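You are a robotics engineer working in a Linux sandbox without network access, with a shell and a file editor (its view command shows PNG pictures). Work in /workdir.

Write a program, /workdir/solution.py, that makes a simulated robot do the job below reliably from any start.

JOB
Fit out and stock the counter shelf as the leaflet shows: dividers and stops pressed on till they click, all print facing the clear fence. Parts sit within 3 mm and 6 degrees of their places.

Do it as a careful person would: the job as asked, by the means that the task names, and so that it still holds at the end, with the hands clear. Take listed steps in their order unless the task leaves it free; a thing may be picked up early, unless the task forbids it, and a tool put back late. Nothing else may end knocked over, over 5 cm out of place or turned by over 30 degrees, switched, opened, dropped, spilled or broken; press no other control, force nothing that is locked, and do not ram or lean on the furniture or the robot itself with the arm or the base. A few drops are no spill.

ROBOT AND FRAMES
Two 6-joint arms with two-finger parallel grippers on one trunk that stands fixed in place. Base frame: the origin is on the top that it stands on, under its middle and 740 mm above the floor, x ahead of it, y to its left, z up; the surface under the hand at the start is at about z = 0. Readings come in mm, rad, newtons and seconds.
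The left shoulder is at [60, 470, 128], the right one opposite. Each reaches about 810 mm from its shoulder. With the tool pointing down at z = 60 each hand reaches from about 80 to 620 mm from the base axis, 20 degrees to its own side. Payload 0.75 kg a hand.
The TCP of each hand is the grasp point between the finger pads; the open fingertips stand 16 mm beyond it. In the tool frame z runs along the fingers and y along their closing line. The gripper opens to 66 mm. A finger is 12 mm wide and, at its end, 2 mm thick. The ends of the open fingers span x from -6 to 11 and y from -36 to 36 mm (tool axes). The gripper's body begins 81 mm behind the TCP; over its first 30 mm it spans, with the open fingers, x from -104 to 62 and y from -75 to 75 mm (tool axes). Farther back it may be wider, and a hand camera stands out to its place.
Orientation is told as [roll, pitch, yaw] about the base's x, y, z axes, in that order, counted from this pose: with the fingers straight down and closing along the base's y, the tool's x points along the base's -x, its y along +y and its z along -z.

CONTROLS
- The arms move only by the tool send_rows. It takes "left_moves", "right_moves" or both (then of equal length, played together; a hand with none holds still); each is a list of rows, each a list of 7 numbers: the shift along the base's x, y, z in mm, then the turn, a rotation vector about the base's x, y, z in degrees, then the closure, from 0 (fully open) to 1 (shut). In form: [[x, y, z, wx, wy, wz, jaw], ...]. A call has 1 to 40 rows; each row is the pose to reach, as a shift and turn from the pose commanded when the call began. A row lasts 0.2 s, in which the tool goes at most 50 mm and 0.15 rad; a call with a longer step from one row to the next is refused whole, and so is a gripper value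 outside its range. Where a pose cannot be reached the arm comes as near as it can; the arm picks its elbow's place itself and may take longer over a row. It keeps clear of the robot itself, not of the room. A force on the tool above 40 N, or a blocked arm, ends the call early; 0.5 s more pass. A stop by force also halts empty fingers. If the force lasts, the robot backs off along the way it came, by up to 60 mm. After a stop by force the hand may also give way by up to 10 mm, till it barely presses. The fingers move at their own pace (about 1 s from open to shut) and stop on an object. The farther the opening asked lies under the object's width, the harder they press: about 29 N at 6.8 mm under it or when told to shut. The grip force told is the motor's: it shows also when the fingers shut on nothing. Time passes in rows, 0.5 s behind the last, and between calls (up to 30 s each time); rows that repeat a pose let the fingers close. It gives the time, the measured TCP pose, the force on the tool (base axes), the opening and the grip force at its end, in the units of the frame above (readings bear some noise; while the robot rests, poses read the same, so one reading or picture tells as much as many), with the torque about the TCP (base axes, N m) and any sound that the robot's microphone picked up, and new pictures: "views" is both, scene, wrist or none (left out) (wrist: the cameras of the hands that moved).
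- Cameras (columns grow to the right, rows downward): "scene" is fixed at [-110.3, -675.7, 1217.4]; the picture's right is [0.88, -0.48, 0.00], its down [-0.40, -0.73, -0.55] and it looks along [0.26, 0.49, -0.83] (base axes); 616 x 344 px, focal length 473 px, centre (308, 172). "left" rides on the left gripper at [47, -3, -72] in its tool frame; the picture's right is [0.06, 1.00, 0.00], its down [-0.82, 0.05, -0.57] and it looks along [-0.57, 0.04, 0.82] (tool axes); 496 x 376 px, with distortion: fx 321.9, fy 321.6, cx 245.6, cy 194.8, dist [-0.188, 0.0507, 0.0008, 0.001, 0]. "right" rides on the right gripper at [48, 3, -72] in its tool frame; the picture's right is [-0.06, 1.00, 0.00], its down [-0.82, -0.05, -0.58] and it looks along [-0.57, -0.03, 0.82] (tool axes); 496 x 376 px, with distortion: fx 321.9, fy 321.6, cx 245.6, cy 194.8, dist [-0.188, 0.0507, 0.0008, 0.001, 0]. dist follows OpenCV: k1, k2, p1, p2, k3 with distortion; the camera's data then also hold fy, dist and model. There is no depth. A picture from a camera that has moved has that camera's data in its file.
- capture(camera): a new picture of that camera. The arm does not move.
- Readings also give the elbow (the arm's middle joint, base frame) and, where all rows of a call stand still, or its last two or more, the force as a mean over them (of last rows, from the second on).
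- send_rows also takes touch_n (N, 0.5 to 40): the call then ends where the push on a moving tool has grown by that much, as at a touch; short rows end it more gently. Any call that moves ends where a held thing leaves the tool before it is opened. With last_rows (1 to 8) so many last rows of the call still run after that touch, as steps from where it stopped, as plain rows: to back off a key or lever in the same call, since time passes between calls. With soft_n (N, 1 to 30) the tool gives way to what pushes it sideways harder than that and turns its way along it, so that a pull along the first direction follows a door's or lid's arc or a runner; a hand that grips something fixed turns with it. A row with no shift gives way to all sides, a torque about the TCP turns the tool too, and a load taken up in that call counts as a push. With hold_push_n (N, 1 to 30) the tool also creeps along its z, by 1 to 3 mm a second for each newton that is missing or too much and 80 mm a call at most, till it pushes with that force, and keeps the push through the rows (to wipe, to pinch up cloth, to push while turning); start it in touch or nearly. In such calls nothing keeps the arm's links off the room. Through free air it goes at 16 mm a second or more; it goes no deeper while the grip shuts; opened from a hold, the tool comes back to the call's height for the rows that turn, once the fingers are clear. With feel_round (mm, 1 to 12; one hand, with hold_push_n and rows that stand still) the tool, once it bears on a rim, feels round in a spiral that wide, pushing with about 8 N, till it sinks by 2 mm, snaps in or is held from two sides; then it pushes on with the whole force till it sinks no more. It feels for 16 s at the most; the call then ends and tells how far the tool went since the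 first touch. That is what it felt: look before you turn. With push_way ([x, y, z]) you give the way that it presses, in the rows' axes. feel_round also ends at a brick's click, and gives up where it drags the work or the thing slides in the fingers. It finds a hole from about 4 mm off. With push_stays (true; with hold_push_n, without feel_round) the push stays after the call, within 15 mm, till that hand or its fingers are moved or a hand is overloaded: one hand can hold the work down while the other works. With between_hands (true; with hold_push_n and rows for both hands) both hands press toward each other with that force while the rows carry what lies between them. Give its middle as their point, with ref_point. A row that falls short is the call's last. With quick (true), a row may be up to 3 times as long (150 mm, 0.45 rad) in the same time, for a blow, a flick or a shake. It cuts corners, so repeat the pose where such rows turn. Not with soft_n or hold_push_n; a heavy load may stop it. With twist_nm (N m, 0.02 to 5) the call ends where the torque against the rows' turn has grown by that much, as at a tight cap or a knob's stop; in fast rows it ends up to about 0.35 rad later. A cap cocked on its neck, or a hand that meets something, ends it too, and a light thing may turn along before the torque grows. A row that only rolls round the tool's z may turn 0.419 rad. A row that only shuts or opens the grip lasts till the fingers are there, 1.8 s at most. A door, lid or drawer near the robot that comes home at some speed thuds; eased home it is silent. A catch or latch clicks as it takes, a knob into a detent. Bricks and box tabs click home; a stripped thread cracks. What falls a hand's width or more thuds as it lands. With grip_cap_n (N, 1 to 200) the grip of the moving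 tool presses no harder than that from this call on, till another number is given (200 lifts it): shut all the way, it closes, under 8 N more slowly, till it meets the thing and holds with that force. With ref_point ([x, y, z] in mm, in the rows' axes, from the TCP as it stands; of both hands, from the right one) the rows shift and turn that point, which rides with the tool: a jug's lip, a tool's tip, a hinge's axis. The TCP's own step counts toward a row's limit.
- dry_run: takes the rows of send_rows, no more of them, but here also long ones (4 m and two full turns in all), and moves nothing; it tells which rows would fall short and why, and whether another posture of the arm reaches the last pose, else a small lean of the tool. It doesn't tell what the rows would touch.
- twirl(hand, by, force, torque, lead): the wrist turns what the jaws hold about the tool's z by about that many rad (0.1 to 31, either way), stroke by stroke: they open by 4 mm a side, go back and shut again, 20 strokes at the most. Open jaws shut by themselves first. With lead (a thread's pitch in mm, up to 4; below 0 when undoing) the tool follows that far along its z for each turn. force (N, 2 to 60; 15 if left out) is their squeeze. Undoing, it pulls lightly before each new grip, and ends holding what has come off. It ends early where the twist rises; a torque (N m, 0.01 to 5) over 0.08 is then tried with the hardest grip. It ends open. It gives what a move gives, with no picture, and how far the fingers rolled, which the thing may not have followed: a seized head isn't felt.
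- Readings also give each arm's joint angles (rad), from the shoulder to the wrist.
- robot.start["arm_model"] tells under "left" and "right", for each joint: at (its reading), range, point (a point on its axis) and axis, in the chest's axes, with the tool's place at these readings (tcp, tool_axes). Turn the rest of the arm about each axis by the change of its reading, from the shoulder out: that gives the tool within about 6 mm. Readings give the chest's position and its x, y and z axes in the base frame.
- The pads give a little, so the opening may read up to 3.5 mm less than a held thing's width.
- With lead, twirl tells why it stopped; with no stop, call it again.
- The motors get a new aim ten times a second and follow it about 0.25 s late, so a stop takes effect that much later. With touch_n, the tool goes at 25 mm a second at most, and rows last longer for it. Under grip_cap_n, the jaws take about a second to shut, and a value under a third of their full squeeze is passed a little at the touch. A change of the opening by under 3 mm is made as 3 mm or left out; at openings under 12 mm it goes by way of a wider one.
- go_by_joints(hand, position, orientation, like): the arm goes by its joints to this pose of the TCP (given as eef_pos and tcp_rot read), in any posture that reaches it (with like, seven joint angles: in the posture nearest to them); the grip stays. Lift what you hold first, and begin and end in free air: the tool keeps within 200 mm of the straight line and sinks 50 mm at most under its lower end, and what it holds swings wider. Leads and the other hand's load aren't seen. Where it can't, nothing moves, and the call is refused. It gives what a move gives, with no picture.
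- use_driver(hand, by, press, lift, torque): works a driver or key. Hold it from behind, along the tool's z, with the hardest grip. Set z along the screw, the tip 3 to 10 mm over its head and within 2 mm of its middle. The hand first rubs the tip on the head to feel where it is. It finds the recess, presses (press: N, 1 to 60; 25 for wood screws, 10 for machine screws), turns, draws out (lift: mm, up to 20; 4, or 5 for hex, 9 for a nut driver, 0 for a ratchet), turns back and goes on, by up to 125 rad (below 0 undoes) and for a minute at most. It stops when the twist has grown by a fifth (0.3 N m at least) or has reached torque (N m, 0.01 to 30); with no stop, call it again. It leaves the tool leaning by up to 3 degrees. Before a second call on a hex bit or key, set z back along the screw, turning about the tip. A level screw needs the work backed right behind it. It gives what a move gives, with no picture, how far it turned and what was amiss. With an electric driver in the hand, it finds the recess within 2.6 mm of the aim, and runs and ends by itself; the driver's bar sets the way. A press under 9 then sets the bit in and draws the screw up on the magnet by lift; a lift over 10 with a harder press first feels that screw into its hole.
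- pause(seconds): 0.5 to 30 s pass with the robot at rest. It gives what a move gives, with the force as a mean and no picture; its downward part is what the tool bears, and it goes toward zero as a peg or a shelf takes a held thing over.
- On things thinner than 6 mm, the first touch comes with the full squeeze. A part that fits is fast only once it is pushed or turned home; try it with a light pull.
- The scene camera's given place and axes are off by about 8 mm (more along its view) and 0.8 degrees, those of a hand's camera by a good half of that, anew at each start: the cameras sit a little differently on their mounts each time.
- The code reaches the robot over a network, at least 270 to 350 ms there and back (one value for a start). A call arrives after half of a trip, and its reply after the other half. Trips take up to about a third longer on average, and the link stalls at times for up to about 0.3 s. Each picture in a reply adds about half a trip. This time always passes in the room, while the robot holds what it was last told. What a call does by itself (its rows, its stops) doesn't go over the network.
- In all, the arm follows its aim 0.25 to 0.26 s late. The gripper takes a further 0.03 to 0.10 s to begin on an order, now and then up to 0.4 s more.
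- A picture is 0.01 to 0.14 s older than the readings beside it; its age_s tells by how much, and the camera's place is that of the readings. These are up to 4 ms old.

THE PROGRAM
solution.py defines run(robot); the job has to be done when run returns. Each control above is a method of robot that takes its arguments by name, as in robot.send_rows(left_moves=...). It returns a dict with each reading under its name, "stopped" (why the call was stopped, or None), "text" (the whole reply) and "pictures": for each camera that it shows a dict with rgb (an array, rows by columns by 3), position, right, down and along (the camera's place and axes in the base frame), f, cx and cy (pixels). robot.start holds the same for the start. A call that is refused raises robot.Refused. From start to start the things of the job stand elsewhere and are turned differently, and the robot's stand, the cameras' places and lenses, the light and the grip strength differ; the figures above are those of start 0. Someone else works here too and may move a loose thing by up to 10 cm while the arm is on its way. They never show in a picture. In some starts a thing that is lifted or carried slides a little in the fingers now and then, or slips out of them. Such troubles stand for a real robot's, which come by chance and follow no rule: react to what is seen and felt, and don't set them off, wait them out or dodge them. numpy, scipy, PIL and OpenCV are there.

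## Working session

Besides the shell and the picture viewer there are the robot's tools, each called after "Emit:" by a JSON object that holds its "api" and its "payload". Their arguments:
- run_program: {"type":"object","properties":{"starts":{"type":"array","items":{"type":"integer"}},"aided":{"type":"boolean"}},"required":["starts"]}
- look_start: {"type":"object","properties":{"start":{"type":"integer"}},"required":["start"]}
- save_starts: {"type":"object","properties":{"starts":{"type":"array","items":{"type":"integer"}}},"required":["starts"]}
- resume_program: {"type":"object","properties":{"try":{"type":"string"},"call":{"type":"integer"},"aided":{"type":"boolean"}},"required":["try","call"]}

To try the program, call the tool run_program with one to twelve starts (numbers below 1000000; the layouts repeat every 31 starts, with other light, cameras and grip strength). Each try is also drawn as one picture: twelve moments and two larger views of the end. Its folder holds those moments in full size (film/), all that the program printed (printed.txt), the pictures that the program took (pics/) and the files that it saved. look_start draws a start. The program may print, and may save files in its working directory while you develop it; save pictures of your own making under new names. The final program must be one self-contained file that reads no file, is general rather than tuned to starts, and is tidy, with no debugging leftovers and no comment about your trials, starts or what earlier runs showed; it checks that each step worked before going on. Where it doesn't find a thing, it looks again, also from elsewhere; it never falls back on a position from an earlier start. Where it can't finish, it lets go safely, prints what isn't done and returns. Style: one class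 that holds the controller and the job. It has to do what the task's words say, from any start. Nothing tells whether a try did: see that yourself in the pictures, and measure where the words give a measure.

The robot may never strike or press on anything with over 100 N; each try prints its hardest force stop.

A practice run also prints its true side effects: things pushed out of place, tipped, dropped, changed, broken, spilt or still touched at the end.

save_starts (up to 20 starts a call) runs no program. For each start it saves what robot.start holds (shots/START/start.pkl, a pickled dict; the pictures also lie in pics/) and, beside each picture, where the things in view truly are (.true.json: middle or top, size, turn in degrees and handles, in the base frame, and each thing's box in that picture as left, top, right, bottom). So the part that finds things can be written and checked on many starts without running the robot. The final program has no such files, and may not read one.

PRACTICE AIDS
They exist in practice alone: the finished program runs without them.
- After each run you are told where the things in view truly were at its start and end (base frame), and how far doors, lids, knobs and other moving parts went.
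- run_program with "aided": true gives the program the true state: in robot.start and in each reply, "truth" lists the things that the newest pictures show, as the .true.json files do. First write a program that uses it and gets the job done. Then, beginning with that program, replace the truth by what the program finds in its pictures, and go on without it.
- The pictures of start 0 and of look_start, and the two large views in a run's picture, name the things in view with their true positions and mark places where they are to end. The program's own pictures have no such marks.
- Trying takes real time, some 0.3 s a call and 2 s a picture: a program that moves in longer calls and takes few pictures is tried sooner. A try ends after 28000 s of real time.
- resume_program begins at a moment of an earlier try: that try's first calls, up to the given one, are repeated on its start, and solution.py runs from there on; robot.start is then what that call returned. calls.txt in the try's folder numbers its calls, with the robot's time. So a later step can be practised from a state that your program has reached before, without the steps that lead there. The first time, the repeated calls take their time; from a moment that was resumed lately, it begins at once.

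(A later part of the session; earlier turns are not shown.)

```bash
cd /workdir && cat src/f_job.py
```

```text
    # ------------------------------------------------------------ planning

    def doubt(self, hand, T):
        """The added cost of a tool pose near those at which something has gone wrong or had to be set down."""
        return DOUBT * sum(other is hand and pose_gap(T, at) < 30 for other, at in self.setbacks)

    def holds(self, thing, poses, grasps, rise=RISE, hands=None, releasing=False):
        """The holds (hand, grasp, pose on the shelf) in which a hand can come down at these poses, easiest first."""
        solids, found, tight = np.array(self.solids(thing)), [], 0
        for grasp, hand, T in itertools.product(grasps, hands or self.hands, poses):
            opening = grasp.width + RELEASE if releasing else grasp.opening
            q = reaching_joints(hand.arm, T @ grasp.pose, opening, solids, rise)
            if q is not None and (not cramped(hand.arm, q) or (tight < 16 and self.permits(hand, q))):
                found.append(Record(hand=hand, grasp=grasp, seat=inverse(self.shelf.pose) @ T,
                                    cost=grasp.cost + strain(q) + self.doubt(hand, T @ grasp.pose)))
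                tight += cramped(hand.arm, q)
        return by_cost(found)

    def beginnings(self, thing, grasps=grasps_at):
        T = self.pose_of(thing)
        held = [Record(hand=hand, grasp=hand.grasp, cost=0.0) for hand in self.hands if hand.held is thing]
        return held or self.holds(thing, [T], grasps(thing.kind, T))

    def endings(self, thing, seat):
        kind, rise = thing.kind, HOLDS[thing.kind].hover
        goals = [self.shelf.pose @ seat @ way for way in EITHER_WAY[:2 - (kind in PRINTED)]]
        found = [hold for hand in self.hands if hand.held is thing and fit_to_insert(kind, hand.grasp)
                 for hold in self.holds(thing, goals, [hand.grasp], rise, [hand], True)]
        grasps = [grasp for grasp in STANDING_GRASPS[kind] if fit_to_insert(kind, grasp)]
        return by_cost(found + self.holds(thing, goals, grasps, rise, None, True))

    def bare_spots(self, thing, rest, gap, reserved):
        """Poses on the bare table for the thing in this rest: this far from others, and outside the reserved solids."""
        cells = plan_cells((60, -540), (560, 330), 0, 6)
        bare = cv2.morphologyEx(np.uint8(bare_table(self.views, cells) > .55), cv2.MORPH_CLOSE, np.ones((3, 3)))
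        room = 6 * cv2.distanceTransform(np.pad(bare, 1), cv2.DIST_L2, 3)[1:-1, 1:-1]
        spots = cells[::5, ::5][room[::5, ::5] > 12 + .6 * norm(SHAPES[thing.kind].high[:2])]
        solids = np.array(self.solids() if gap > 50 else self.solids(thing))
        for spot in sorted(spots, key=lambda spot: norm(spot[:2] - (280, 0))):
            for degrees in range(0, 360, 30):
                T = on_table(*spot[:2], degrees) @ rest
                own = solids_of(thing.kind, T)
                if clearance(own, solids, gap + 1) > gap and clearance(own, reserved) > 12:
                    yield T

    def relay(self, thing, firsts, takers, cost, gap=18, reserved=()):
        """The way to a spot on the table where one of the takers (holds), if any are named, can take the thing up."""
        solids = np.array(self.solids(thing))

        def serves(hold, T, room):
            arm, tool = hold.hand.arm, T @ hold.grasp.pose
            q = reaching_joints(arm, tool, hold.grasp.opening, solids, room=room)
            return q is not None and not (cramped(arm, q) or strain(q) or self.doubt(hold.hand, tool))

        if firsts and not (takers and thing.kind in PANELS):
            for T in itertools.islice(self.bare_spots(thing, firsts[0].grasp.rest, gap, reserved), 900):
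                rest = next((taker.grasp.cost + taker.cost for taker in takers[:8] if serves(taker, T, 8)), None)
                for first in firsts[:8] if rest is not None or not takers else ():
                    if serves(first, T, 6):
                        return make_way(thing, cost + first.cost + (rest or 0), first, spot=T)
        return make_way(thing)

    def meetings(self, thing, giver, taker):
        return (T for T in meeting_poses(thing.kind, giver, taker, np.array(self.solids(thing)))
                if not self.doubt(giver.hand, T @ giver.grasp.pose))

    def passing(self, thing, firsts, lasts, limit):
        """The cheapest way from one hand to the other that costs less than the limit."""
        pairs = [(first, last) for first, last in itertools.product(firsts, lasts)
                 if first.hand is not last.hand and DETOUR + first.cost + last.cost < limit]
        pairs.sort(key=lambda pair: pair[0].cost + pair[1].cost)
        for first, last in itertools.islice((pair for pair in pairs[:40000] if can_share(*pair)), 30):
            if next(self.meetings(thing, first, last), None) is not None:
                return make_way(thing, DETOUR + first.cost + last.cost, first, last)
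        return make_way(thing)

    def best_way(self, thing, firsts, lasts):
        """The cheapest way from a first hold to a last: direct, by a spot on the table, or from hand to hand."""
        way = cheapest(make_way(thing, first.cost + last.cost, first, last)
                       for first, last in itertools.product(firsts, lasts)
                       if first.hand is last.hand and first.grasp is last.grasp)
        if firsts and stands(firsts[0].grasp.rest) and DETOUR + firsts[0].cost + lasts[0].cost < way.cost:
            way = cheapest([way, self.relay(thing, firsts, lasts, DETOUR)])
        return cheapest([way, self.passing(thing, [first for first in firsts if first.grasp.square], lasts, way.cost)])

    def detours(self, thing, firsts, lasts):
        """Ways that only prepare the next step: for the other hand to take the thing, or to make room round it."""
        T = self.pose_of(thing)
        if firsts:
            other = self.other(firsts[0].hand)
            takers = [Record(hand=other, grasp=grasp, cost=grasp.cost, seat=None)
                      for grasp in grasps_at(thing.kind, firsts[0].grasp.rest)]
            yield self.relay(thing, firsts, takers, HARD + lasts[0].cost)
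            backs = [last for last in lasts if last.hand is not other][:60]
            givers_back = [taker for taker in takers if any(can_share(taker, last) for last in backs)]
            way = self.passing(thing, firsts[:120], givers_back, np.inf)
            yield make_way(thing, way.cost + HARD + lasts[0].cost, way.first, way.last)
        if any(hand.held for hand in self.hands):
            return
        for blocker in self.things:
            if blocker is not thing and blocker.kind in PLACES and blocker.base is None and not blocker.lost:
                if norm(blocker.pose[:2, 3] - T[:2, 3]) < 240:
                    yield self.making_room(thing, blocker, lasts)
        if not firsts:
            yield self.relay(thing, self.beginnings(thing, skewed_grasps), lasts if stands(T) else [], HARD)

    def making_room(self, thing, blocker, lasts):
        """The way that sets the blocker aside, if the thing can be taken without it."""
        blocker.lost = True
        freed = self.best_way(thing, self.beginnings(thing), lasts)
        blocker.lost = False
        for gap, cost in ((75, 1.5 * DETOUR), (45, HARD), (22, HARD)) if freed.cost < HARD else ():
            gripper = self.pose_of(thing) @ freed.first.grasp.pose @ gripper_solids(FULL_OPENING)
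            way = self.relay(blocker, self.beginnings(blocker), [], cost + freed.cost, gap, gripper)
            if way.first:
                return way
        return make_way(blocker)

    def nudging(self, thing):
        """The way to nudge a part that lies on its face to a pose at which the fingers can take it."""
        kind, T, solids = thing.kind, self.pose_of(thing), np.array(self.solids(thing))

        def room(path):
            return clearance([solids_of(kind, shift(z=z) @ each) for each in path for z in (0, 6)], solids)

        least, firsts = min(2, room([T])) - 3, {}
        for spot, grasps in nudges(kind, T) if abs(T[2, 1]) > .55 else ():
            path = screw_path(T, spot)
            if room(path) > least and room([spot]) > -1.5 and self.holds(thing, [spot], grasps_at(kind, spot))[10:]:
                if id(grasps) not in firsts:
                    firsts[id(grasps)] = self.holds(thing, [T], grasps)
                for first in firsts[id(grasps)]:
                    tools = trailing(first.grasp, path)
                    if (clearance(tools[-1] @ gripper_solids(0), solids_of(kind, spot)) > -4
                            and all(reaching_joints(first.hand.arm, tool, 0, solids) is not None for tool in tools)):
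                        return make_way(thing, HARD, first, spot=spot)
        return make_way(thing)

    def rescue(self, thing, lasts):
        """The way for a part that lies askew: by any grasp to the other hand or, failing that, onto the table."""
        firsts = self.beginnings(thing, loose_grasps)[:120]
        takers = [Record(hand=hand, grasp=grasp, cost=HARD + grasp.cost, seat=None)
                  for hand in self.hands for grasp in STANDING_GRASPS[thing.kind]]
        lies_well = firsts and grasps_at(thing.kind, firsts[0].grasp.rest)
        return cheapest([self.best_way(thing, firsts, lasts), self.passing(thing, firsts, takers, np.inf),
                         self.relay(thing, firsts, [], HARD if lies_well else 3 * HARD)])

    def over_shelf(self, thing):
        a, b, _ = SHAPES['shelf'].high
        space = solid(self.shelf.pose, (-a, -b, DECK), (a, b, 150))
        return clearance(solids_of(thing.kind, self.pose_of(thing)), space) < 0

    def next_of(self, kind):
        """The parts of this kind that come next: one in a hand, else any astray on the shelf, else all loose ones."""
        loose = [thing for thing in self.things if thing.kind == kind and not thing.lost and not thing.home]
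        return [hand.held for hand in self.hands if hand.held] or list(filter(self.over_shelf, loose)) or loose

    def plan(self, kind):
        """The best next move for a part of this kind, beginning with the seat that is hardest to reach."""
        things = self.next_of(kind)
        require(things, f'a {kind} was not found')
        require(not self.shelf.lost, 'the shelf was not found')
        if way := self.shelf_shift():
            return way
        if things[0].kind not in self.lacking():
            return self.way_aside(things[0])
        kind = things[0].kind
        if not things[0].print_known:
            self.read_print(things[0])
        choices = [lasts for seat in self.free_seats(kind) if (lasts := self.endings(things[0], seat))]
        require(choices, f'no hand reaches the place of the {kind}')
        lasts = min(choices, key=lambda lasts: (lasts[0].cost > DETOUR, len(lasts)))
        starts = sorted(((thing, self.beginnings(thing)) for thing in things), key=lambda start: -len(start[1]))
        way = make_way(None)
        for thing, firsts in starts:
            if way.cost > DETOUR + lasts[0].cost:
                way = cheapest([way, self.best_way(thing, firsts, lasts)])
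        for thing, firsts in starts:
            if way.first is None or (thing is starts[0][0] and way.cost > HARD + lasts[0].cost):
                way = cheapest([way, *self.detours(thing, firsts, lasts)])
            if way.first is None:
                way = self.rescue(thing, lasts)
            if way.first is None and thing.base is None:
                way = self.nudging(thing)
        if way.first is None and things[0].base is None:
            self.lose(things[CHANCE.integers(len(things))])
        require(way.first, f'there is no way to bring the {kind} to its place')
        return way

    def way_aside(self, thing):
        """The way for a held thing to a free spot on the table or, for a panel, back into its holder if it can."""
        firsts = self.beginnings(thing)
        for way in EITHER_WAY if thing.kind in PANELS else ():
            rack = self.holder.pose @ RACKED[thing.kind] @ way
            if cheapest(self.holds(thing, [rack], [firsts[0].grasp], RISE, [firsts[0].hand], True)).cost < DOUBT:
                return make_way(thing, 0.0, firsts[0], spot=rack)
        way = cheapest(self.relay(thing, firsts, [], 1 / gap, gap) for gap in (75, 18))
        require(way.first, f'there is no room to set the {thing.kind} down')
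        return way

    def seats_cost(self, shelf):
        """How hard the hardest of the free seats is to reach with the shelf at this pose."""
        solids = np.array([*self.fixtures, *shelf @ self.shape_of(self.shelf).solids])

        def cost_of(kind, seat):
            cost, rise = 2 * HARD, HOLDS[kind].hover
            for grasp, hand in itertools.product(STANDING_GRASPS[kind], self.hands):
                if grasp.cost < cost and fit_to_insert(kind, grasp):
                    q = reaching_joints(hand.arm, shelf @ seat @ grasp.pose, grasp.width + RELEASE, solids, rise)
                    cost = cost if q is None else min(cost, grasp.cost + strain(q))
            return cost

        return max(cost_of(kind, seat) for kind in PLACES for seat in self.free_seats(kind))

    def shelf_shift(self):
        """The way to slide the shelf a little, held by a rail, if one of its seats is all but out of reach."""
        if any(hand.held for hand in self.hands) or any(thing.home for thing in self.things) or self.unslid[2:]:
            return None
        cost, solids = self.seats_cost(self.shelf.pose), np.array(self.solids(self.shelf))
        origin, shelf = [*self.unslid, self.shelf.pose][0], self.shape_of(self.shelf).solids
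        spots = [origin @ shift(*apply(about('z', degrees), (part * SHELF_LEEWAY, 0, 0)))
                 for part in (1, .8, .6) for degrees in range(0, 360, 20) if cost > HARD / 2]
        way = cheapest(make_way(None, self.seats_cost(spot) + norm((spot - origin)[:3, 3]) / 6, spot=spot)
                       for spot in spots if clearance(spot @ shelf, solids) > 8)
        for hold in self.beginnings(self.shelf) if way.cost < cost - DOUBT else ():
            if reaching_joints(hold.hand.arm, way.spot @ hold.grasp.pose, hold.grasp.opening, solids) is not None:
                return make_way(self.shelf, way.cost, hold, spot=way.spot)
        return None

    # ------------------------------------------------------------ handling

    def grips(self, hand):
        return max(1.0, hand.grasp.width - 6) < hand.opening < hand.grasp.width + (4 if hand.grasp.square else 14)

    def close_on(self, hand, thing, grasp):
        """Takes the open fingers to the thing, shuts them on it and tells its pose in the hand."""
        goal = self.pose_of(thing) @ grasp.pose
        require(self.glide(hand, goal, 8) and norm(hand.force) < 22, f'the way to the {thing.kind} is blocked')
        self.settle(hand, goal, within=FAIR)
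        T, hand.grasp = self.pose_of(thing), grasp
        in_hand = inverse(self.pose_of(hand)) @ T
        self.set_opening(hand, 0, grip_cap_n=GRIPS.get(thing.kind, 200))
< truncated lines 244-350 >
...pread, 14), f'the held {thing.kind} is not seen')
        self.carry(taker, thing, self.close_on(taker, thing, grasp))
        self.let_go(giver, -RISE * self.pose_of(giver)[:3, 2])
        self.park(giver)

    def set_down(self, hand, spot):
        thing = hand.held
        self.approach(hand, spot @ inverse(thing.pose), RISE)
        self.look_at_load(hand, [self.capture(hand)])
        for height in (6, -2):
            self.glide(hand, shift(z=height) @ spot @ inverse(thing.pose), 8)
        self.put(thing, shift(*(self.pose_of(thing) - spot)[:2, 3]) @ spot, None)
        self.let_go(hand, UP * RISE)
        self.setbacks.append(self.attempt)

    # ------------------------------------------------------------ fitting

    def over(self, hand, seat, height):
        """The tool's pose that holds its load this high over the seat."""
        return self.shelf.pose @ shift(z=height) @ seat @ inverse(hand.held.pose)

    def height_over(self, thing, seat):
        return (inverse(self.shelf.pose @ seat) @ self.pose_of(thing))[2, 3]

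    def call_witness(self, hand, target, axis, earlier=()):
        """A view by the other hand along this axis of the load, with the shelf if it can, unlike the earlier ones."""
        thing, T, shelf = hand.held, self.pose_of(hand.held), self.shape_of(self.shelf)
        round_load, round_shelf, load = self.solids(thing), self.solids(self.shelf), SHAPES[thing.kind]
        lower_part = shape_from(load.rows[load.points[:, 2] < 92], load.solids)

        def worth(view):
            in_line = .1 + abs(T[:3, axis] @ unit(view.pose[:3, 3] - target))
            return (in_line ** 2 * view_worth(view, lower_part, T, round_load) * (100 + apart(view, earlier))
                    * (.2 + view_worth(view, shelf, self.shelf.pose, round_shelf)) ** .5)

        return self.look_at(target, worth)

    def call_witnesses(self, hand, seat, earlier):
        """Views of the load over its seat: onto its face and, as the tall header may lean, first along that."""
        axes, target = (0, 1) if hand.held.kind == 'header' else (1,), apply(self.shelf.pose @ seat, 15 * UP)
        return [view for axis in axes if (view := self.call_witness(hand, target, axis, earlier))]

    def look_at_panel(self, hand):
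        """Measures a held panel face on, by the other hand: it sags and slides, and its own hand sees only its edge."""
        thing = hand.held
        middle = apply(self.pose_of(thing), SHAPES[thing.kind].middle)
        if thing.kind in PANELS and (witness := self.call_witness(hand, middle, 1)):
            self.register(witness, self.shelf)
            self.refit([witness], thing, PANEL_IN_HAND, 40)
            hand.grasp = held_grasp(hand.grasp, thing.pose)

    def measure(self, hand, witnesses):
        """Corrects the poses of the shelf and of the hand's load by its own view and those of any witnesses."""
        own, items = self.capture(hand), (hand.held, self.shelf)
        if len(visible_samples(own, self.shape_of(self.shelf), self.shelf.pose, self.solids(self.shelf))) > 80:
            self.expect(own, self.shelf)
        elif witnesses and self.register(aligned := Record(**vars(witnesses[-1])), hand.held):
            if self.refit([aligned], self.shelf, ON_TABLE):
                witnesses[-1].pose = aligned.pose
            else:
                self.expect(witnesses[-1], self.shelf)
        witnesses = [view for view in witnesses if self.register(view, self.shelf)]
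        self.look_at_load(hand, [own, *witnesses])
        if witnesses:
            bodies = [Record(shape=self.shape_of(item), pose=self.pose_of(item), guess=self.pose_of(item),
                             spread=spread, blockers=self.solids(item))
                      for item, spread in zip(items, (IN_HAND, NEAR_GUESS))]
            fit_together(own, witnesses, bodies, self.pose_of(hand) @ shift(*TIP), FREE)
            for item, body in zip(items, bodies):
                self.put(item, body.pose, item.base)

    def press(self, hand, seat, force, sway=0.0):
        """Pushes the load straight down on its seat with this force; the wrist can sway it round a circle meanwhile."""
        q = solve_joints(hand.arm, self.over(hand, seat, self.height_over(hand.held, seat)), hand.q)
        q = hand.q if q is None else q
        J = jacobian_at(hand.arm, q, hand.held.pose[:3, 3])
        aim = q + hand.lead - J[2] * force / 1000 / STIFFNESS
        circle = [sway * np.array([np.cos(t), np.sin(t)]) for t in np.linspace(0, 2 * np.pi, 11) if sway]
        swayed = [aim + np.r_[0, 0, 0, np.linalg.lstsq(J[:2, 3:5], point, rcond=.1)[0], 0] for point in circle]
        self.send(hand, [aim, *swayed, aim, aim])

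    def enter(self, hand, seat, end):
        """Lowers the load into its place, feeling round for it. False if it stays on the rim.

        A panel can go in by the corner at one end first; that is then slid to the end of the slot.
        """
        thing, entry = hand.held, HOLDS[hand.held.kind].entry
        first, inside = tipped(thing.kind, seat, end, 4), entry - 3.5 - 4 * abs(end)
        self.glide(hand, self.over(hand, first, entry + 3), 6)
        corner = apply(thing.pose, (end * SHAPES[thing.kind].high[0], 0, 0))
        self.settle(hand, self.over(hand, first, entry + 3), corner)
        self.glide(hand, self.over(hand, first, inside - .5), 3)
        force = 7
        for sway in (0, 2, 3.5):
            if self.height_over(thing, first) > inside:
                self.press(hand, first, force, sway)
                force += 4 * (thing.kind in PANELS and hand.force[2] < 4)
        entered = self.clicked or self.height_over(thing, first) < inside
        if entered and end:
            self.glide(hand, self.over(hand, tipped(thing.kind, seat, end, -3), inside), 3)
            self.glide(hand, self.over(hand, seat @ shift(2 * end), entry - 9), 3)
        return entered

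    def push_home(self, hand, seat, witnesses):
        """Presses harder and harder till the load clicks; one that has no catch is lowered till it stands."""
        if hand.held.kind in CLICKING:
            for force in (10, 16, 21, 26, 31, 36, 42, 48):
                if not self.clicked and hand.force[2] < 30:
                    self.press(hand, seat, force, 1.0 * (force > 30))
            return self.clicked
        for height in (*range(HOLDS[hand.held.kind].entry - 10, 3, -6), -2):
            if self.height_over(hand.held, seat) < height + 10:
                self.glide(hand, self.over(hand, seat, height), 4)
        for force in (8, 12):
            if self.height_over(hand.held, seat) > 3 and hand.force[2] < 4:
                self.press(hand, seat, force)
        self.measure(hand, [self.capture(view.hand) for view in witnesses[:1]])
        if hand.held.kind in PACK_SIZES and self.height_over(hand.held, seat) < 4:
            self.settle(hand, self.over(hand, seat, -.7), hand.held.pose[:3, 3], STANDING)
        return self.in_place(hand.held, seat)

    def in_place(self, thing, seat):
        T, (a, b, _) = inverse(self.shelf.pose @ seat) @ self.pose_of(thing), SHAPES[thing.kind].high
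        return (norm(T[:2, 3]) < (2.4 if thing.kind in PACK_SIZES else 4.5) and norm(turn_vector(T)) < .085
                and apply(T, rectangle(0, 0, a, b, 0))[:, 2].max() < (2.5 if thing.kind in CLICKING else 6))

    def sits_right(self, thing, seat, views):
        """Measures a part that has been let go on the shelf, and tells whether it's in its place."""
        self.put(thing, self.pose_of(thing), None)
        views = [view for view in views if view and self.register(view, self.shelf)]
        if views and not self.refit(views, thing, ON_SHELF):
            self.lose(thing)
            return False
        self.put(thing, self.pose_of(thing), self.shelf)
        thing.lost = False
        if thing.kind in PRINTED and print_evidence(views, thing.kind, self.pose_of(thing), self.solids(thing)) < -.3:
            thing.print_known = False
        return thing.print_known and self.in_place(thing, seat)

    def insert(self, hand, seat):
        thing, hold = hand.held, HOLDS[hand.held.kind]
        self.approach(hand, self.over(hand, seat, 0), hold.hover)
        self.measure(hand, [])
        self.look_at_panel(hand)
        require(clearance(self.over(hand, seat, 0) @ GRIPPER_BODY, self.solids(thing)) > 0,
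                f'the {thing.kind} has turned too far in the fingers')
        if thing.kind in PACK_SIZES:
            self.glide(hand, self.over(hand, seat, hold.hover - 8))
            self.settle(hand, self.over(hand, seat, hold.hover - 8), thing.pose[:3, 3], FAIR)
        require(self.glide(hand, self.over(hand, seat, hold.entry + 9), 8), f'the place of the {thing.kind} is blocked')
        witnesses, self.clicked = [], False
        for end, aside in PANEL_TRIES if thing.kind in PANELS else [(0, 0)] * 6:
            witnesses, aim = self.call_witnesses(hand, seat, witnesses), seat @ shift(y=aside)
            self.measure(hand, witnesses)
            if self.enter(hand, aim, end) and self.push_home(hand, aim, witnesses):
                break
            self.relax(hand)
            self.glide(hand, self.over(hand, seat, hold.entry + 7), 6)
        else:
            require(False, f'the {thing.kind} does not go home')
        off = (inverse(self.shelf.pose) @ self.pose_of(thing) - seat)[:2, 3]
        thing.base, thing.pose = self.shelf, shift(*off) @ seat if thing.kind in PACK_SIZES else seat
        self.let_go(hand, UP * RISE)
        thing.home = self.clicked or self.sits_right(thing, seat, [self.capture(each) for each in self.hands
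                                                                   if each is hand or witnesses])
        require(thing.home, f'the {thing.kind} does not sit right')

    def review(self):
        """Looks over the printed parts, or over all if a catch was heard to let go."""
        popped, self.popped = self.popped, False
        for thing in self.things:
            if thing.home and (popped or thing.kind in PRINTED):
                seat = min((place @ way for place in PLACES[thing.kind] for way in EITHER_WAY),
                           key=lambda T: norm(T - thing.pose))
                T, views = thing.pose, []
                for _ in range(2):
                    views.append(self.view_of(thing, views))
                    thing.base, thing.pose = self.shelf, T
                    if self.sits_right(thing, seat, views):
                        break
                else:
                    thing.home = False

    # ------------------------------------------------------------ the job

    def free_seats(self, kind):
        taken = [thing.pose[0, 3] for thing in self.things if thing.kind == kind and thing.home]
        return [seat for seat in PLACES[kind] if all(abs(seat[0, 3] - x) > 10 for x in taken)]

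    def lacking(self):
        """The kinds of part that the first unfinished step of the leaflet still lacks."""
        return next(filter(None, ([kind for kind in step if self.free_seats(kind)] for step in STEPS)), [])

    def pick_cost(self, kind):
        things = [thing for thing in self.next_of(kind) if thing.kind == kind]
        holds = (hold for thing in things for hold in self.beginnings(thing))
        return -1 if any(map(self.over_shelf, things)) else cheapest(holds).cost

    def advance(self, kind):
        """Brings one part to its place, or a step nearer to that."""
        way = self.plan(kind)
        hand, thing = way.first.hand, way.thing
        if thing is self.shelf:
            return self.slide_shelf(hand, way.first.grasp, way.spot)
        if way.first.grasp.width == 0:
            return self.nudge(hand, thing, way.first.grasp, way.spot)
        if hand.held is None:
            self.pick_up(hand, thing, way.first.grasp)
        if way.spot is not None:
            return self.set_down(hand, way.spot)
        if way.last.hand is not hand:
            self.hand_over(hand, way.last)
        return way.last.seat is None or self.insert(way.last.hand, way.last.seat)

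    def back_off(self):
        """After a trouble: notes what has left the fingers, and lifts the hands clear."""
        self.setbacks += [self.attempt] if self.attempt else []
        for hand in self.hands:
            if hand.held and not self.grips(hand):
                self.lose(hand.held)
                hand.held = None
            elif hand.held:
                hand.held.pose = inverse(hand.grasp.pose)
            if lowest(self.pose_of(hand) @ hand_solids(hand)) < FLOOR:
                self.relax(hand)
                self.glide(hand, shift(z=RISE) @ self.pose_of(hand))

    def recover(self):
        """Backs off and looks for what is lost."""
        self.back_off()
        if any(thing.lost for thing in self.things if thing.kind in PANELS) and not self.inspect(self.holder):
            self.lose(self.holder)
        for thing in 2 * self.things:
            if thing.lost and (thing.kind not in PLACES or thing.kind in self.lacking()):
                self.search_again(thing)

    def fit_next(self):
        self.attempt, kinds = None, self.lacking()
        self.advance(min(kinds, key=self.pick_cost) if kinds[1:] else kinds[0])
        if self.popped or (kinds[0] in PRINTED and not any(self.free_seats(kind) for kind in kinds)):
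            self.review()

    def put_down(self, hand):
        """Frees the hand of its load: at a good spot, or else where it is, once it has been lowered till it touches."""
        for _ in range(3):
            if hand.held and not self.succeeds(lambda: self.set_down(hand, self.way_aside(hand.held).spot)):
                self.succeeds(self.back_off)
        if hand.held:
            height = lowest(self.pose_of(hand) @ hand_solids(hand))
            self.glide(hand, shift(z=-height) @ self.pose_of(hand), 5, touch_n=8)
            self.put(hand.held, self.pose_of(hand.held), None)
            self.let_go(hand, UP * RISE)

    def succeeds(self, action):
        try:
            action()
        except (RuntimeError, ValueError, LookupError, self.robot.Refused) as trouble:
            print(f'Trouble: {trouble}.')
            return False
        return True

    def work(self):
        patience, fitted = PATIENCE * self.succeeds(self.survey), 0
        while patience > 0 and self.lacking():
            patience -= 1
            if not self.succeeds(self.fit_next):
                self.succeeds(self.recover)
            if (count := sum(thing.home for thing in self.things)) > fitted:
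                patience, fitted = PATIENCE, count
        for hand in self.hands:
            self.succeeds(lambda hand=hand: self.put_down(hand))
            self.succeeds(lambda hand=hand: self.park(hand))
        undone = [f'{count} x {kind}' for kind in PLACES if (count := len(self.free_seats(kind)))]
        print(f'Not done: {", ".join(undone)}.' if undone else 'The shelf is fitted out and stocked.')


def run(robot):
    ShelfFitter(robot).work()
```

```bash
cd /workdir && cat src/d_plan.py
```

```text
# ---------------------------------------------------------------- grasps

# Where each part belongs, in the shelf's frame and in the leaflet's order.
PLACES = {
    'stop': [shift(x, STUD_Y, DECK) for x in STUDS],
    'divider': [shift(x, 0, DECK) @ about('z', 90) for x in RAILS],
    'fence': [shift(0, FENCE_Y, DECK)],
    **{kind: [shift(x, PACK_Y, DECK)] for kind, x in zip(PACK_SIZES, STUDS)},
    'header': [shift(0, HEADER_Y + .4, DECK)],
}
RACKED = {'fence': shift(0, -HOLDER_SLOTS, HOLDER_FLOOR), 'header': shift(0, HOLDER_SLOTS, HOLDER_FLOOR)}
STEPS = [('stop',), ('divider',), ('fence',), tuple(PACK_SIZES), ('header',)]

# The grip (N) for the packs: two hands together must not crush one.
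GRIPS = {'green': 25, 'blue': 15, 'red': 25}

# For a part that stands: the fingertips' height on it and their places along it, the tool's greatest lean,
# the play on each side as they come down, and the heights over its seat at which it arrives and enters its place.
HOLDS = {
    'stop': Record(height=22, along=(0,), lean=30, play=9, hover=40, entry=8),
    'divider': Record(height=35, along=(0, 38), lean=45, play=9, hover=40, entry=8),
    'fence': Record(height=23.5, along=(0, 30, 55, 65, 75, 85, 95, 105), lean=40, play=6, hover=65, entry=10),
    'header': Record(height=112, along=(0, 20, 40, 60), lean=35, play=10, hover=45, entry=20),
    'green': Record(height=47, along=(0, 12, 25), lean=60, play=10.5, hover=70, entry=11),
    'blue': Record(height=68, along=(0, 8), lean=60, play=10.5, hover=70, entry=11),
    'red': Record(height=54, along=(0, 10, 18), lean=60, play=10.5, hover=70, entry=11),
}
# The tries to enter a panel: the end that goes in first, and how far to its side it is aimed.
PANEL_TRIES = [(0, 0), (1, 0), (-1, 0), (1, 1.6), (-1, -1.6), (0, 0)]
RISE = 40.0
RELEASE = 10.0
DETOUR = 8.0
HARD = 24.0
DOUBT = 5.0
PATIENCE = 12
SHELF_LEEWAY = 43.0
SPARE_TRAVEL = np.array([.008, .05, .03, .05, .04, .1])
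MEETING_TRAVEL = np.array([.1, .1, .1, .1, .1, .35])


def make_grasp(tips, lean, width, play, cost, rest=np.eye(4)):
    """A grasp on a part in this rest. The fingertips lie at the pose tips over the table and close along its y."""
    tips = inverse(rest) @ tips
    return Record(pose=tips @ about('y', lean) @ DOWN @ shift(*-TIP), tips=tips[:3, 3], width=width, rest=rest,
                  opening=min(width + 2 * play, FULL_OPENING), cost=cost + (lean / 15) ** 2, square=True)


def by_cost(options):
    return sorted(options, key=lambda option: option.cost)


def standing_grasps(kind):
    hold, (a, b, _) = HOLDS[kind], SHAPES[kind].high
    places, leans = {side * x for x in hold.along for side in (1, -1)}, range(-hold.lean, hold.lean + 1, 5)
    ways = [(yaw, 2 * b if kind in PACK_SIZES else 3.5) for yaw in (0, 180)]
    grasps = [make_grasp(about('z', yaw) @ shift(x, 0, hold.height), lean, width, hold.play, (3 * x / a) ** 2)
              for (yaw, width), x, lean in itertools.product(ways, places, leans)]
    return by_cost(grasp for grasp in grasps if clearance(grasp.pose @ GRIPPER_BODY, SHAPES[kind].solids) > 8)


def pinches(rest, points, yaw, width, heights, slants=(0,), most=40):
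    """Grasps with the fingertips low at these points of a thing in this rest, which close across the yaw."""
    return by_cost(make_grasp(shift(*apply(rest, point)[:2], height + 5.5 * np.sin(np.radians(abs(lean))))
                              @ about('z', yaw) @ about('x', slant) @ way, lean, width, 9,
                              ((slant - slants[0]) / 5) ** 2 + height - heights[0] + abs(point[0]) / 40, rest)
                   for point, height, slant, way, lean
                   in itertools.product(points, heights, slants, EITHER_WAY, range(-most, most + 1, 5)))


def fallen_grasps(kind):
    """For each way in which a part can lie and yet be taken up: its grasps."""
    if kind not in PACK_SIZES:
        rest = lying(kind)
        return {'stop': [pinches(rest, [(0, 0, 7)], 90, 32, (3.5, 8), (0, 5, -5, 10, -10)),
                         pinches(lying(kind, 'y'), [(0, 0, 5)], 0, 16.4, (14, 20), (0, 8, -8))],
                'divider': [pinches(rest, [(x, 4, 5.4) for x in (0, 32, -32)], 0, 10.8, (9.5,), (7, 0), 30)],
                'fence': [pinches(rest, [(x, 0, 17) for x in (0, 40, -40, 80, -80)], 0, 34, (.5,), most=20)],
                'header': []}[kind]
    (a, b, c), middle = PACK_SIZES[kind], [SHAPES[kind].middle]
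    ways = [('y', 90, 0, b, a), ('y', -90, 0, b, a), ('x', 180, 0, b, c), ('x', 90, 90, a, b), ('x', -90, 90, a, b)]
    return [pinches(lying(kind, axis, degrees), middle, yaw, width, (top - 24, top - 16), (0, 8, -8))
            for axis, degrees, yaw, width, top in ways if width < FULL_OPENING - 10]


STANDING_GRASPS = {kind: standing_grasps(kind) for kind in HOLDS}
ALL_GRASPS = {kind: [STANDING_GRASPS[kind], *fallen_grasps(kind)] for kind in HOLDS}
ALL_GRASPS['shelf'] = [pinches(np.eye(4), [(x, 0, 0) for x in RAILS], 90, 5.5, (DECK + 3,), most=25)]


def stands(T):
    return T[2, 2] > .7


def grasps_at(kind, T):
    """The grasps for a thing that stands or lies about like this."""
    return next((grasps for grasps in ALL_GRASPS[kind] if grasps[0].rest[2, :3] @ T[2, :3] > .7), [])


def skewed_grasps(kind, T):
    """Grasps that are turned about the upright against the part's faces: good enough to move it."""
    grasps = []
    for grasp, skew in itertools.product(grasps_at(kind, T), (10, -10, 20, -20, 30, -30)):
        skewed = twisted(shift(*grasp.tips), np.r_[NOWHERE, T[2, :3] * np.radians(skew)], grasp.pose)
        opening = min(grasp.opening + abs(skew), FULL_OPENING)
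        if clearance(skewed @ gripper_solids(opening), SHAPES[kind].solids) > 2:
            grasps.append(Record(**{**vars(grasp), 'pose': skewed, 'opening': opening, 'square': False,
                                    'cost': grasp.cost + (skew / 7) ** 2}))
    return by_cost(grasps)


def loose_grasps(kind, T):
    """Grasps across any two faces of a part that lies askew, from any side but from below."""
    shape, grasps = SHAPES[kind], []
    rests = [np.eye(4), *[lying(kind, *way) for way in (('x', 90), ('x', -90), ('x', 180), ('y', 90), ('y', -90))]]
    for (middle, _, halves), k in itertools.product(zip(*box_parts(shape.solids)), range(3)):
        spans = np.linspace(-1, 1, 5)[:, None] * np.maximum(0, halves - 12) * (np.arange(3) != k)
        points = middle + np.unique(np.round(list(itertools.product(*spans.T)) + NOWHERE, -1), axis=0)
        for point, degrees in itertools.product(points, range(0, 360, 15)) if halves[k] < 28 else ():
            tips = pose(np.roll(np.eye(3), k - 1, 0), point) @ about('y', degrees) @ shift(z=-4)
            steep, tool = T[2, :3] @ tips[:3, 2], tips @ DOWN @ shift(*-TIP)
            if steep > -.1 and clearance(tool @ gripper_solids(2 * halves[k] + 2), shape.solids) > .5:
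                rest = max(rests, key=lambda rest: rest[2, :3] @ tips[:3, 2])
                cost = 12 * (1 - steep) + (norm(point - shape.middle) / 40) ** 2
                grasps += [make_grasp(rest @ tips @ way, 0, 2 * halves[k], 6, cost, rest) for way in EITHER_WAY]
    return by_cost(grasps)


def nudges(kind, T):
    """Poses to which shut fingers can bring a part that lies on its face, each with the fingers' poses on that face.

    A pack is tipped up over one of its long edges; a thin part is drawn along and comes to lie flat.
    """
    (a, b, c), up, middle = SHAPES[kind].high, np.sign(T[2, 1]), SHAPES[kind].middle

    def touches(points, slants):
        return by_cost(make_grasp(shift(*apply(T, point)) @ about('z', heading(T) + yaw) @ about('x', slant), lean,
                                  0, 0, abs(point[0]) / 40 + (slant / 30) ** 2, T)
                       for point, yaw, slant, lean in itertools.product(points, range(0, 360, 90), slants, (0, 15, -15)))

    if kind in PACK_SIZES:
        for z, out in ((0, -1), (c, 1)):
            edge = shift(0, -up * b, z)
            yield (T @ edge @ shift(z=-8 * out) @ about('x', 90 * up * out) @ inverse(edge),
                   touches([(0, up * b, z - 9 * out)], (28, -28)))
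        return
    flat = on_table(*apply(T, middle)[:2], heading(T)) @ lying(kind, 'x', 90 * up)
    grasps = touches([middle + (part * a, 2 * up, 0) for part in (0, .4, -.4, .8, -.8)], (0, 15, -15))
    for distance, degrees in itertools.product((20, 35, 50, 75, 100, 130, 160, 200), range(0, 360, 15)):
        yield shift(*apply(about('z', heading(T) + degrees), (distance, 0, 0))) @ flat, grasps


def screw_path(T, spot):
    screw = logm(inverse(T) @ spot).real
    return [T @ expm(part * screw) for part in np.linspace(0, 1, 7)]


def trailing(grasp, path):
    """Poses of the tool, unturned, whose fingertips stay on one point of a part that goes along the path."""
    return [shift(*apply(T - path[0], grasp.tips)) @ path[0] @ grasp.pose for T in path]


def fit_to_insert(kind, grasp):
    """A part that has to click is pushed home only by a grasp over its middle."""
    return grasp.square and stands(grasp.rest) and (kind not in CLICKING or abs(grasp.tips[0]) < 10)


def held_grasp(grasp, in_hand):
    """The grasp as it has turned out, given the part's pose in the hand."""
    return Record(**{**vars(grasp), 'pose': inverse(in_hand), 'tips': apply(inverse(in_hand), TIP), 'cost': 0.0})


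def drawn_up(T, height):
    """The tool's pose, raised as steeply as the faces between its fingers allow."""
    return shift(*height * (unit(UP - T[2, 1] * T[:3, 1]) if abs(T[2, 1]) < .85 else -T[:3, 2])) @ T


def has_travel(arm, q, spare):
    """Whether each joint can still turn this far either way."""
    return (np.minimum(q - arm.limits[:, 0], arm.limits[:, 1] - q) >= spare).all()


def reaching_joints(arm, T, opening, solids, rise=RISE, room=2.5):
    """The joint angles at this pose if the tool can come straight down to it from that much higher, else None."""
    q = natural_joints(arm, T)
    if q is None or not has_travel(arm, q, SPARE_TRAVEL):
        return None
    lifts, fingers = np.array([drawn_up(T, z) for z in (0, rise / 2, rise)])[:, None], finger_solids(opening)
    body = arm_room(arm, GRIPPER_BODY, q, solids)
    free = (body.gap > 2 * room and body.height > 15 and clearance(lifts @ GRIPPER_BODY, solids) > 2 * room
            and lowest(T @ fingers) > -2.5 and clearance(lifts @ fingers, solids) > room)
    return q if free and solve_joints(arm, drawn_up(T, rise), q) is not None else None


def cramped(arm, q):
    """Whether the gripper comes so near the robot's body that the robot may refuse the posture."""
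    return q[2] > TIGHT_FOLD or clearance(forward(arm, q)[0] @ gripper_solids(FULL_OPENING), TRUNK) < 20


def strain(q):
    """The cost of working near the end of the shoulder's swing."""
    return max(0, (q[0] - WIDEST_SWING + .045) / .01) ** 2


def pinched(in_hand, grasp):
    """The part's pose in the hand once the shut fingers have squared and centred it."""
    way = in_hand[:3, :3] @ np.round(grasp.pose[:3, 1])
    tips = apply(in_hand, grasp.tips)
    return rigid(shift(tips[0], 0, tips[2]) @ pose(turn(np.cross(way, (0, 1, 0)))) @ shift(*-tips) @ in_hand)


def can_share(giver, taker):
    """Whether both grippers find room on the part."""
    if clearance(giver.grasp.pose @ GRIPPER_BODY, taker.grasp.pose @ GRIPPER_BODY) < 20:
        return False
    coming = [taker.grasp.pose @ shift(z=-back) @ gripper_solids(taker.grasp.opening) for back in (0, RISE)]
    return clearance(coming, giver.grasp.pose @ gripper_solids(giver.grasp.width + RELEASE)) > 5


def meeting_poses(kind, giver, taker, solids):
    """Poses in the air at which a part can pass from one hold (hand and grasp) to the other."""
    holds = (giver, taker)
    tips = (giver.grasp.tips + taker.grasp.tips) / 2
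    wrists = [apply(hold.grasp.pose, (0, 0, -200)) - tips for hold in holds]
    across = unit(wrists[0] - wrists[1]) * SIDE[giver.hand.name]
    ahead = unit(np.cross(across, wrists[0] + wrists[1]))
    upright = inverse(pose(np.c_[ahead, across, np.cross(ahead, across)], tips))
    for (x, y, z), yaw, pitch in MEETINGS:
        T = shift(x, y, z) @ about('z', yaw) @ about('y', pitch) @ upright
        if lowest(solids_of(kind, T)) < FLOOR + 12 or clearance(solids_of(kind, T), solids) < 40:
            continue
        postures = [natural_joints(hold.hand.arm, T @ hold.grasp.pose) for hold in holds]
        if all(q is not None and abs(q[3]) < 1.35 and has_travel(hold.hand.arm, q, MEETING_TRAVEL)
               and solve_joints(hold.hand.arm, T @ hold.grasp.pose @ shift(z=-2 * RISE), q) is not None
               and (room := arm_room(hold.hand.arm, gripper_solids(hold.grasp.opening), q, solids)).gap > 40
               and room.height > FLOOR for hold, q in zip(holds, postures)):
            yield T


MEETINGS = [((x, y, z), yaw, pitch) for z in (140, 190, 240, 290) for yaw in (0, 25, -25) for pitch in (0, -20)
            for x in (300, 370, 230) for y in (0, 60, -60)]


# ---------------------------------------------------------------- where to look from

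SURVEY = [(240, -30, 0), (450, -8, 0), (450, 22, 0), (240, 25, 0), (320, -15, -150), (330, 40, -70), (450, 48, 0),
          (460, 66, -70), (460, 72, 0), (430, 72, 85), (320, 50, 150), (240, 72, 35), (260, 62, 0)]
SECOND_SURVEY = [(340, -40, 50), (440, 5, 60), (340, 10, 0), (440, 35, -50), (440, 40, 130), (340, 55, 20),
                 (450, 70, 150), (340, 72, -110), (220, 45, 100), (220, 0, -90)]
SHELF_VIEWS = [(0, 42, 400), (35, 55, 330), (70, 65, 300), (130, 75, 290), (0, 70, 290), (-30, 50, 330),
               (-70, 60, 320), (-130, 75, 290)]
OUTLOOKS = list(itertools.product(range(0, 360, 20), ((70, 240), (50, 230), (32, 230), (60, 320), (40, 310), (25, 320),
                                                      (50, 420), (32, 420))))
ROUGH_VIEW = np.array([12, 12, 10, .045, .045, .05])
TRUE_VIEW = np.array([2.5, 2.5, 2.5, .008, .008, .008])
IN_HAND = np.array([4, .4, 4, .012, .08, .012])
IN_OTHER_HAND = np.array([5, 5, 5, .05, .05, .05])
PANEL_IN_HAND = np.array([10, .6, 5, .02, .12, .012])
PANEL_EDGE_ON = np.array([1, 5, 1, .05, .01, .05])
IN_SLOT = np.array([1, 5, 1, .003, .003, .02])
ON_TABLE = np.array([7, 7, 2, .01, .01, .08])
ON_SHELF = np.array([2.5, 2.5, .5, .01, .01, .04])
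NEAR_GUESS = np.array([3, 3, 3, .03, .03, .03])
LEAST_SCORE = .4
FINE = np.array([.5, .5, 1.5, .012, .012, .006])
FAIR = np.array([1.5, 1.5, 1.5, .03, .03, .025])
STANDING = np.array([.7, .7, 1.7, .03, .03, .015])
FREE = (50, 50, 50, .3, .3, .3)
WIDE = (24, 12, 6, 3, 2)


def spread_at(kind, T):
    """How far a thing at this pose may be from it: one that isn't flat on the table may also slant otherwise."""
    flat = max(abs(rest[2, :3] @ T[2, :3]) for rest in RESTS[kind]) > .9993 and lowest(solids_of(kind, T)) < 6
    return ON_TABLE if flat else ASKEW


def spun(kind, T, axis, degrees):
    """A box's pose after a turn about one of its own axes, with its bottom as high as before."""
    after = T @ shift(*SHAPES[kind].middle) @ about(axis, degrees) @ shift(*-SHAPES[kind].middle)
    return shift(z=lowest(solids_of(kind, T)) - lowest(solids_of(kind, after))) @ after


def nearest_alike(kind, T, before):
    """Of the poses at which a thing looks as at T, the one that can be grasped and is turned least from before."""
    poses = [T, *[spun(kind, T, axis, 180) for axis in ('z' if kind in CLICKING else 'xyz') if kind in PLACES]]
    return max(poses, key=lambda each: np.trace(each[:3, :3].T @ before[:3, :3])
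               + 5 * (kind in PLACES and bool(grasps_at(kind, each))))


def look_alikes(kind, T):
    """The poses, a quarter turn from T, at which a pack has nearly the same outline."""
    sizes = PACK_SIZES.get(kind, ())
    return [spun(kind, T, axis, 90) for k, axis in enumerate('xyz') if sizes and abs(sizes[k - 1] - sizes[k - 2]) < 8]


def tipped(kind, seat, end, inset):
    """A panel's seat, tipped so that the corner at this end (1 or -1; 0 for none) is lowest and inset in its slot."""
    half = SHAPES[kind].high[0]
    return seat @ shift(end * (half - inset)) @ pose(turn((0, 5 * end / half, 0))) @ shift(-end * half)


def make_way(thing, cost=np.inf, first=None, last=None, spot=None):
    """How a thing is moved: from the first hold to the last, which may be the other hand's, or to a spot."""
    return Record(thing=thing, cost=cost, first=first, last=last, spot=spot)


def cheapest(options):
    return min(options, key=lambda option: option.cost, default=make_way(None))


def make_thing(kind, base=None, T=np.eye(4)):
    """A thing whose pose is given on its base: a hand, another thing, or None for the table."""
    return Record(kind=kind, base=base, pose=T, lost=base is None, print_known=kind not in PRINTED, home=False,
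                  trail=[], searches=0)
```

```bash
cd /workdir && sed -n 240,352p src/f_job.py; cat q13.py; cat dev/lose.py dev/drop.py mk.sh
```

```text
        self.settle(hand, goal, within=FAIR)
        T, hand.grasp = self.pose_of(thing), grasp
        in_hand = inverse(self.pose_of(hand)) @ T
        self.set_opening(hand, 0, grip_cap_n=GRIPS.get(thing.kind, 200))
        self.send(hand, [hand.aim] * 2)
        if not self.grips(hand):
            self.set_opening(hand, grasp.opening)
            require(False, f'the fingers missed the {thing.kind}')
        return pinched(in_hand, grasp) if grasp.square else in_hand

    def carry(self, hand, thing, in_hand):
        hand.held, hand.grasp, thing.base, thing.pose = thing, held_grasp(hand.grasp, in_hand), hand, in_hand

    def let_go(self, hand, way):
        """Opens the fingers a little and draws them back by this shift."""
        hand.held = None
        self.relax(hand)
        self.set_opening(hand, hand.grasp.width + RELEASE if hand.grasp.square else hand.grasp.opening)
        self.glide(hand, shift(*way) @ self.pose_of(hand))

    def approach(self, hand, goal, height):
        """Begins an attempt at this tool pose: the other hand makes room, and this one comes to that height over it."""
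        self.attempt = hand, goal
        self.park(self.other(hand))
        require(self.travel(hand, drawn_up(goal, height)), f'the {hand.name} hand has not got through')

    def take_hold(self, hand, thing, grasp):
        """Comes over the thing, looks at it from there till two looks agree, and grasps it."""
        if hand.opening > grasp.opening:
            self.set_opening(hand, grasp.opening)
        self.approach(hand, self.pose_of(thing) @ grasp.pose, RISE)
        self.set_opening(hand, grasp.opening)
        self.expect(self.capture(hand), thing)
        for _ in range(3):
            goal = self.pose_of(thing) @ grasp.pose
            require(self.glide(hand, drawn_up(goal, .7 * RISE)), f'the {thing.kind} is out of reach')
            self.settle(hand, drawn_up(goal, .7 * RISE), within=FAIR)
            self.expect(self.capture(hand), thing)
            if norm(apply(self.pose_of(thing) @ grasp.pose, TIP) - apply(goal, TIP)) < 4:
                return self.close_on(hand, thing, grasp)
        self.lose(thing)
        raise RuntimeError(f'the looks at the {thing.kind} disagree')

    def pick_up(self, hand, thing, grasp):
        thing.trail = [self.pose_of(thing)]
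        self.carry(hand, thing, self.take_hold(hand, thing, grasp))
        require(self.glide(hand, shift(z=RISE) @ self.pose_of(hand), 8) and self.grips(hand),
                f'the {thing.kind} was not lifted')
        if thing.kind in PANELS:
            self.glide(hand, shift(z=RISE) @ self.pose_of(hand))

    def nudge(self, hand, thing, grasp, spot):
        """Feels for a part with the shut fingers and, bearing lightly on it, leads it to the spot."""
        move = inverse(thing.pose) @ spot
        self.approach(hand, thing.pose @ grasp.pose, 2.5 * RISE)
        self.set_opening(hand, FULL_OPENING)
        self.expect(self.capture(hand), thing)
        self.set_opening(hand, 0)
        tools = trailing(grasp, screw_path(thing.pose, thing.pose @ move))
        self.approach(hand, tools[0], RISE)
        self.glide(hand, shift(z=6) @ tools[0], 6)
        self.settle(hand, shift(z=6) @ tools[0], within=FAIR)
        for depth in range(2, 20, 3):
            if not self.glide(hand, shift(z=-depth) @ tools[0], 6) or hand.force[2] > 4:
                break
        line = [nearest_joints(hand.arm, shift(z=-depth) @ tool, hand.q, np.inf) for tool in tools]
        self.follow(hand, line, 5)
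        self.put(thing, thing.pose @ move, None)
        self.glide(hand, self.pose_of(hand) @ shift(z=-2 * RISE))
        self.lose(thing)
        require(self.search_again(thing), f'the {thing.kind} was not found after a nudge')

    def slide_shelf(self, hand, grasp, spot):
        """Draws the shelf toward the spot by a rail, harder till it moves, and bears some of its weight meanwhile."""
        self.take_hold(hand, self.shelf, grasp)
        self.unslid.append(self.shelf.pose)
        start, way, gone, force = self.pose_of(hand), (spot - self.shelf.pose)[:3, 3] * (1, 1, 0), 0.0, 10
        for _ in range(30):
            q = nearest_joints(hand.arm, shift(*gone * unit(way)) @ start, hand.q, np.inf)
            push = force * unit(way) + 7 * UP
            if not self.send(hand, [q + hand.lead + push @ jacobian_at(hand.arm, q, TIP)[:3] / 1000 / STIFFNESS] * 2):
                break
            last, gone = gone, (self.pose_of(hand) - start)[:3, 3] @ unit(way)
            force += .4 * (min(5, (norm(way) - gone) / 3) - (gone - last))
            if gone > norm(way) - 5 or force > 33:
                break
        self.shelf.pose = shift(*gone * unit(way)) @ self.shelf.pose
        self.let_go(hand, UP * RISE)
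        self.expect(self.capture(hand), self.shelf)

    def look_at_load(self, hand, views):
        """Corrects the pose of what the hand holds by these views, the first of which is its own."""
        thing = hand.held
        require(self.grips(hand), f'the {thing.kind} has left the fingers')
        for scale, tries in ((.25, 4), (1, 12), (3, 40))[len(views) > 1:]:
            if self.refit(views, thing, IN_HAND * (scale, 1, scale, 1, scale, 1), tries):
                break
        hand.grasp = held_grasp(hand.grasp, thing.pose)

    def hand_over(self, giver, hold):
        thing, taker, grasp = giver.held, hold.hand, hold.grasp
        meeting = next(self.meetings(thing, Record(hand=giver, grasp=giver.grasp), hold), None)
        require(meeting is not None, f'the hands cannot meet at the {thing.kind}')
        self.approach(giver, meeting @ giver.grasp.pose, 0)
        self.look_at_load(giver, [self.capture(giver)])
        self.look_at_panel(giver)
        self.set_opening(taker, grasp.opening)
        spread = PANEL_EDGE_ON if thing.kind in PANELS else IN_OTHER_HAND
        for move, back in ((self.travel, 1.5 * RISE), (self.glide, .8 * RISE)):
            require(move(taker, self.pose_of(thing) @ grasp.pose @ shift(z=-back)), f'no path to the held {thing.kind}')
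            require(self.refit([self.capture(taker)], thing, spread, 14), f'the held {thing.kind} is not seen')
        self.carry(taker, thing, self.close_on(taker, thing, grasp))
        self.let_go(giver, -RISE * self.pose_of(giver)[:3, 2])
from off import *
for a in sys.argv[1:]:
    d,st,kind=a.split(':'); j=at(d,int(st)); thing=j.next_of(kind)[0]; T,solids=j.pose_of(thing),np.array(j.solids(thing))
    def room(path): return clearance([solids_of(kind, shift(z=z) @ each) for each in path for z in (0, 6)], solids)
    least=min(2,room([T]))-3; F=None; print(a,'room',round(room([T]),1),'flat',T[2,1].round(2))
    for spot,grasps in nudges(kind,T):
        path=screw_path(T,spot)
        if room(path)>least-3 and room([spot])>-1.5:
            n=len(j.holds(thing,[spot],grasps_at(kind,spot)))
            if F is None or kind in PACK_SIZES: F=j.holds(thing,[T],grasps); print('  firsts',len(F))
            if n: print('  ',(apply(spot,SHAPES[kind].middle)-apply(T,SHAPES[kind].middle)).round(),round(room(path),1),n,sum(all(reaching_joints(f.hand.arm,t,0,solids) is not None for t in trailing(f.grasp,path)) for f in F))
_restore=restore
def restore(d,n,robot):
    j=_restore(d,n,robot)
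    for t in j.things:
        if t.kind in LOSE:
            j.lose(t); t.trail=[shift(*LOSE[t.kind])]; t.print_known=False
    return j
LOSE=dict(green=(200,-30,0),red=(130,-170,0))
# dev only: test harness that opens the fingers in mid-carry, to exercise the recovery
DROPS=dict(stop=1,divider=1,fence=1,green=1,blue=1,red=1,header=0)
_instrument=instrument
def instrument(j,rec,stop_at=None):
    _instrument(j,rec); rng=np.random.default_rng(int(abs(j.hands[0].camera[0,3])*1e4)%9999+SEED); left=dict(DROPS); trv=j.travel
    def travel(hand,goal):
        th=hand.held
        if not th or left[th.kind]<=0 or rng.random()>(.4 if th.kind in CLICKING else .9): return trv(hand,goal)
        left[th.kind]-=1; real=rec.r.send_rows; key=f'{hand.name}_moves'
        def fake(**kw):
            rows=[list(r) for r in kw[key]]; k=int(rng.integers(min(DROP_FROM,len(rows)-1),max(2,min(len(rows),DROP_TO)))); jaw=float(max(0,1-(hand.opening+14)/66))
            if th.kind in TIPPED:
                ax=j.pose_of(hand)[:3,0]*(1,1,0); ax=ax/norm(ax)*rng.choice([-1,1]); r0=rows[k]; R0=turn(np.radians(r0[3:6]))
                rows=rows[:k+1]+[[*r0[:3],*map(float,np.degrees(turn_vector(turn(R0@ax*np.radians(a))@R0))),1.0] for a in (7,14,21,28,35,35,35,35,35,35,35)]; k+=8
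            rows=rows[:k+4]
            for r in rows[k:]: r[6]=jaw
            rows+=[rows[-1][:6]+[1.0]]*3
            r=dict(real(**{**kw,key:rows})); r['stopped']='test drop'; say('   DROP',th.kind,'row',k,'of',len(kw[key]),r.get('heard'),r[f'{hand.name}_opening'],[(t['centre'],t['yaw'],t['tilt']) for t in true_things(r) if KIND.get(t['name'])==th.kind]); return r
        rec.send_rows=lambda **kw:(lambda r:(rec.calls.append(('send_rows',kw,r)),r)[1])(fake(**kw))
        try: return trv(hand,goal)
        finally: del rec.send_rows
    j.travel=travel
TIPPED=(); SEED=5; DROP_FROM=2; DROP_TO=25
#!/bin/bash
# mk.sh [RESUME tuple] [ONLY tuple]
cd /workdir; echo "RESUME=${1:-None}; ONLY=${2:-None}" > dev/opt.py; python3 build.py dev/log.py dev/opt.py dev/main.py $3
```

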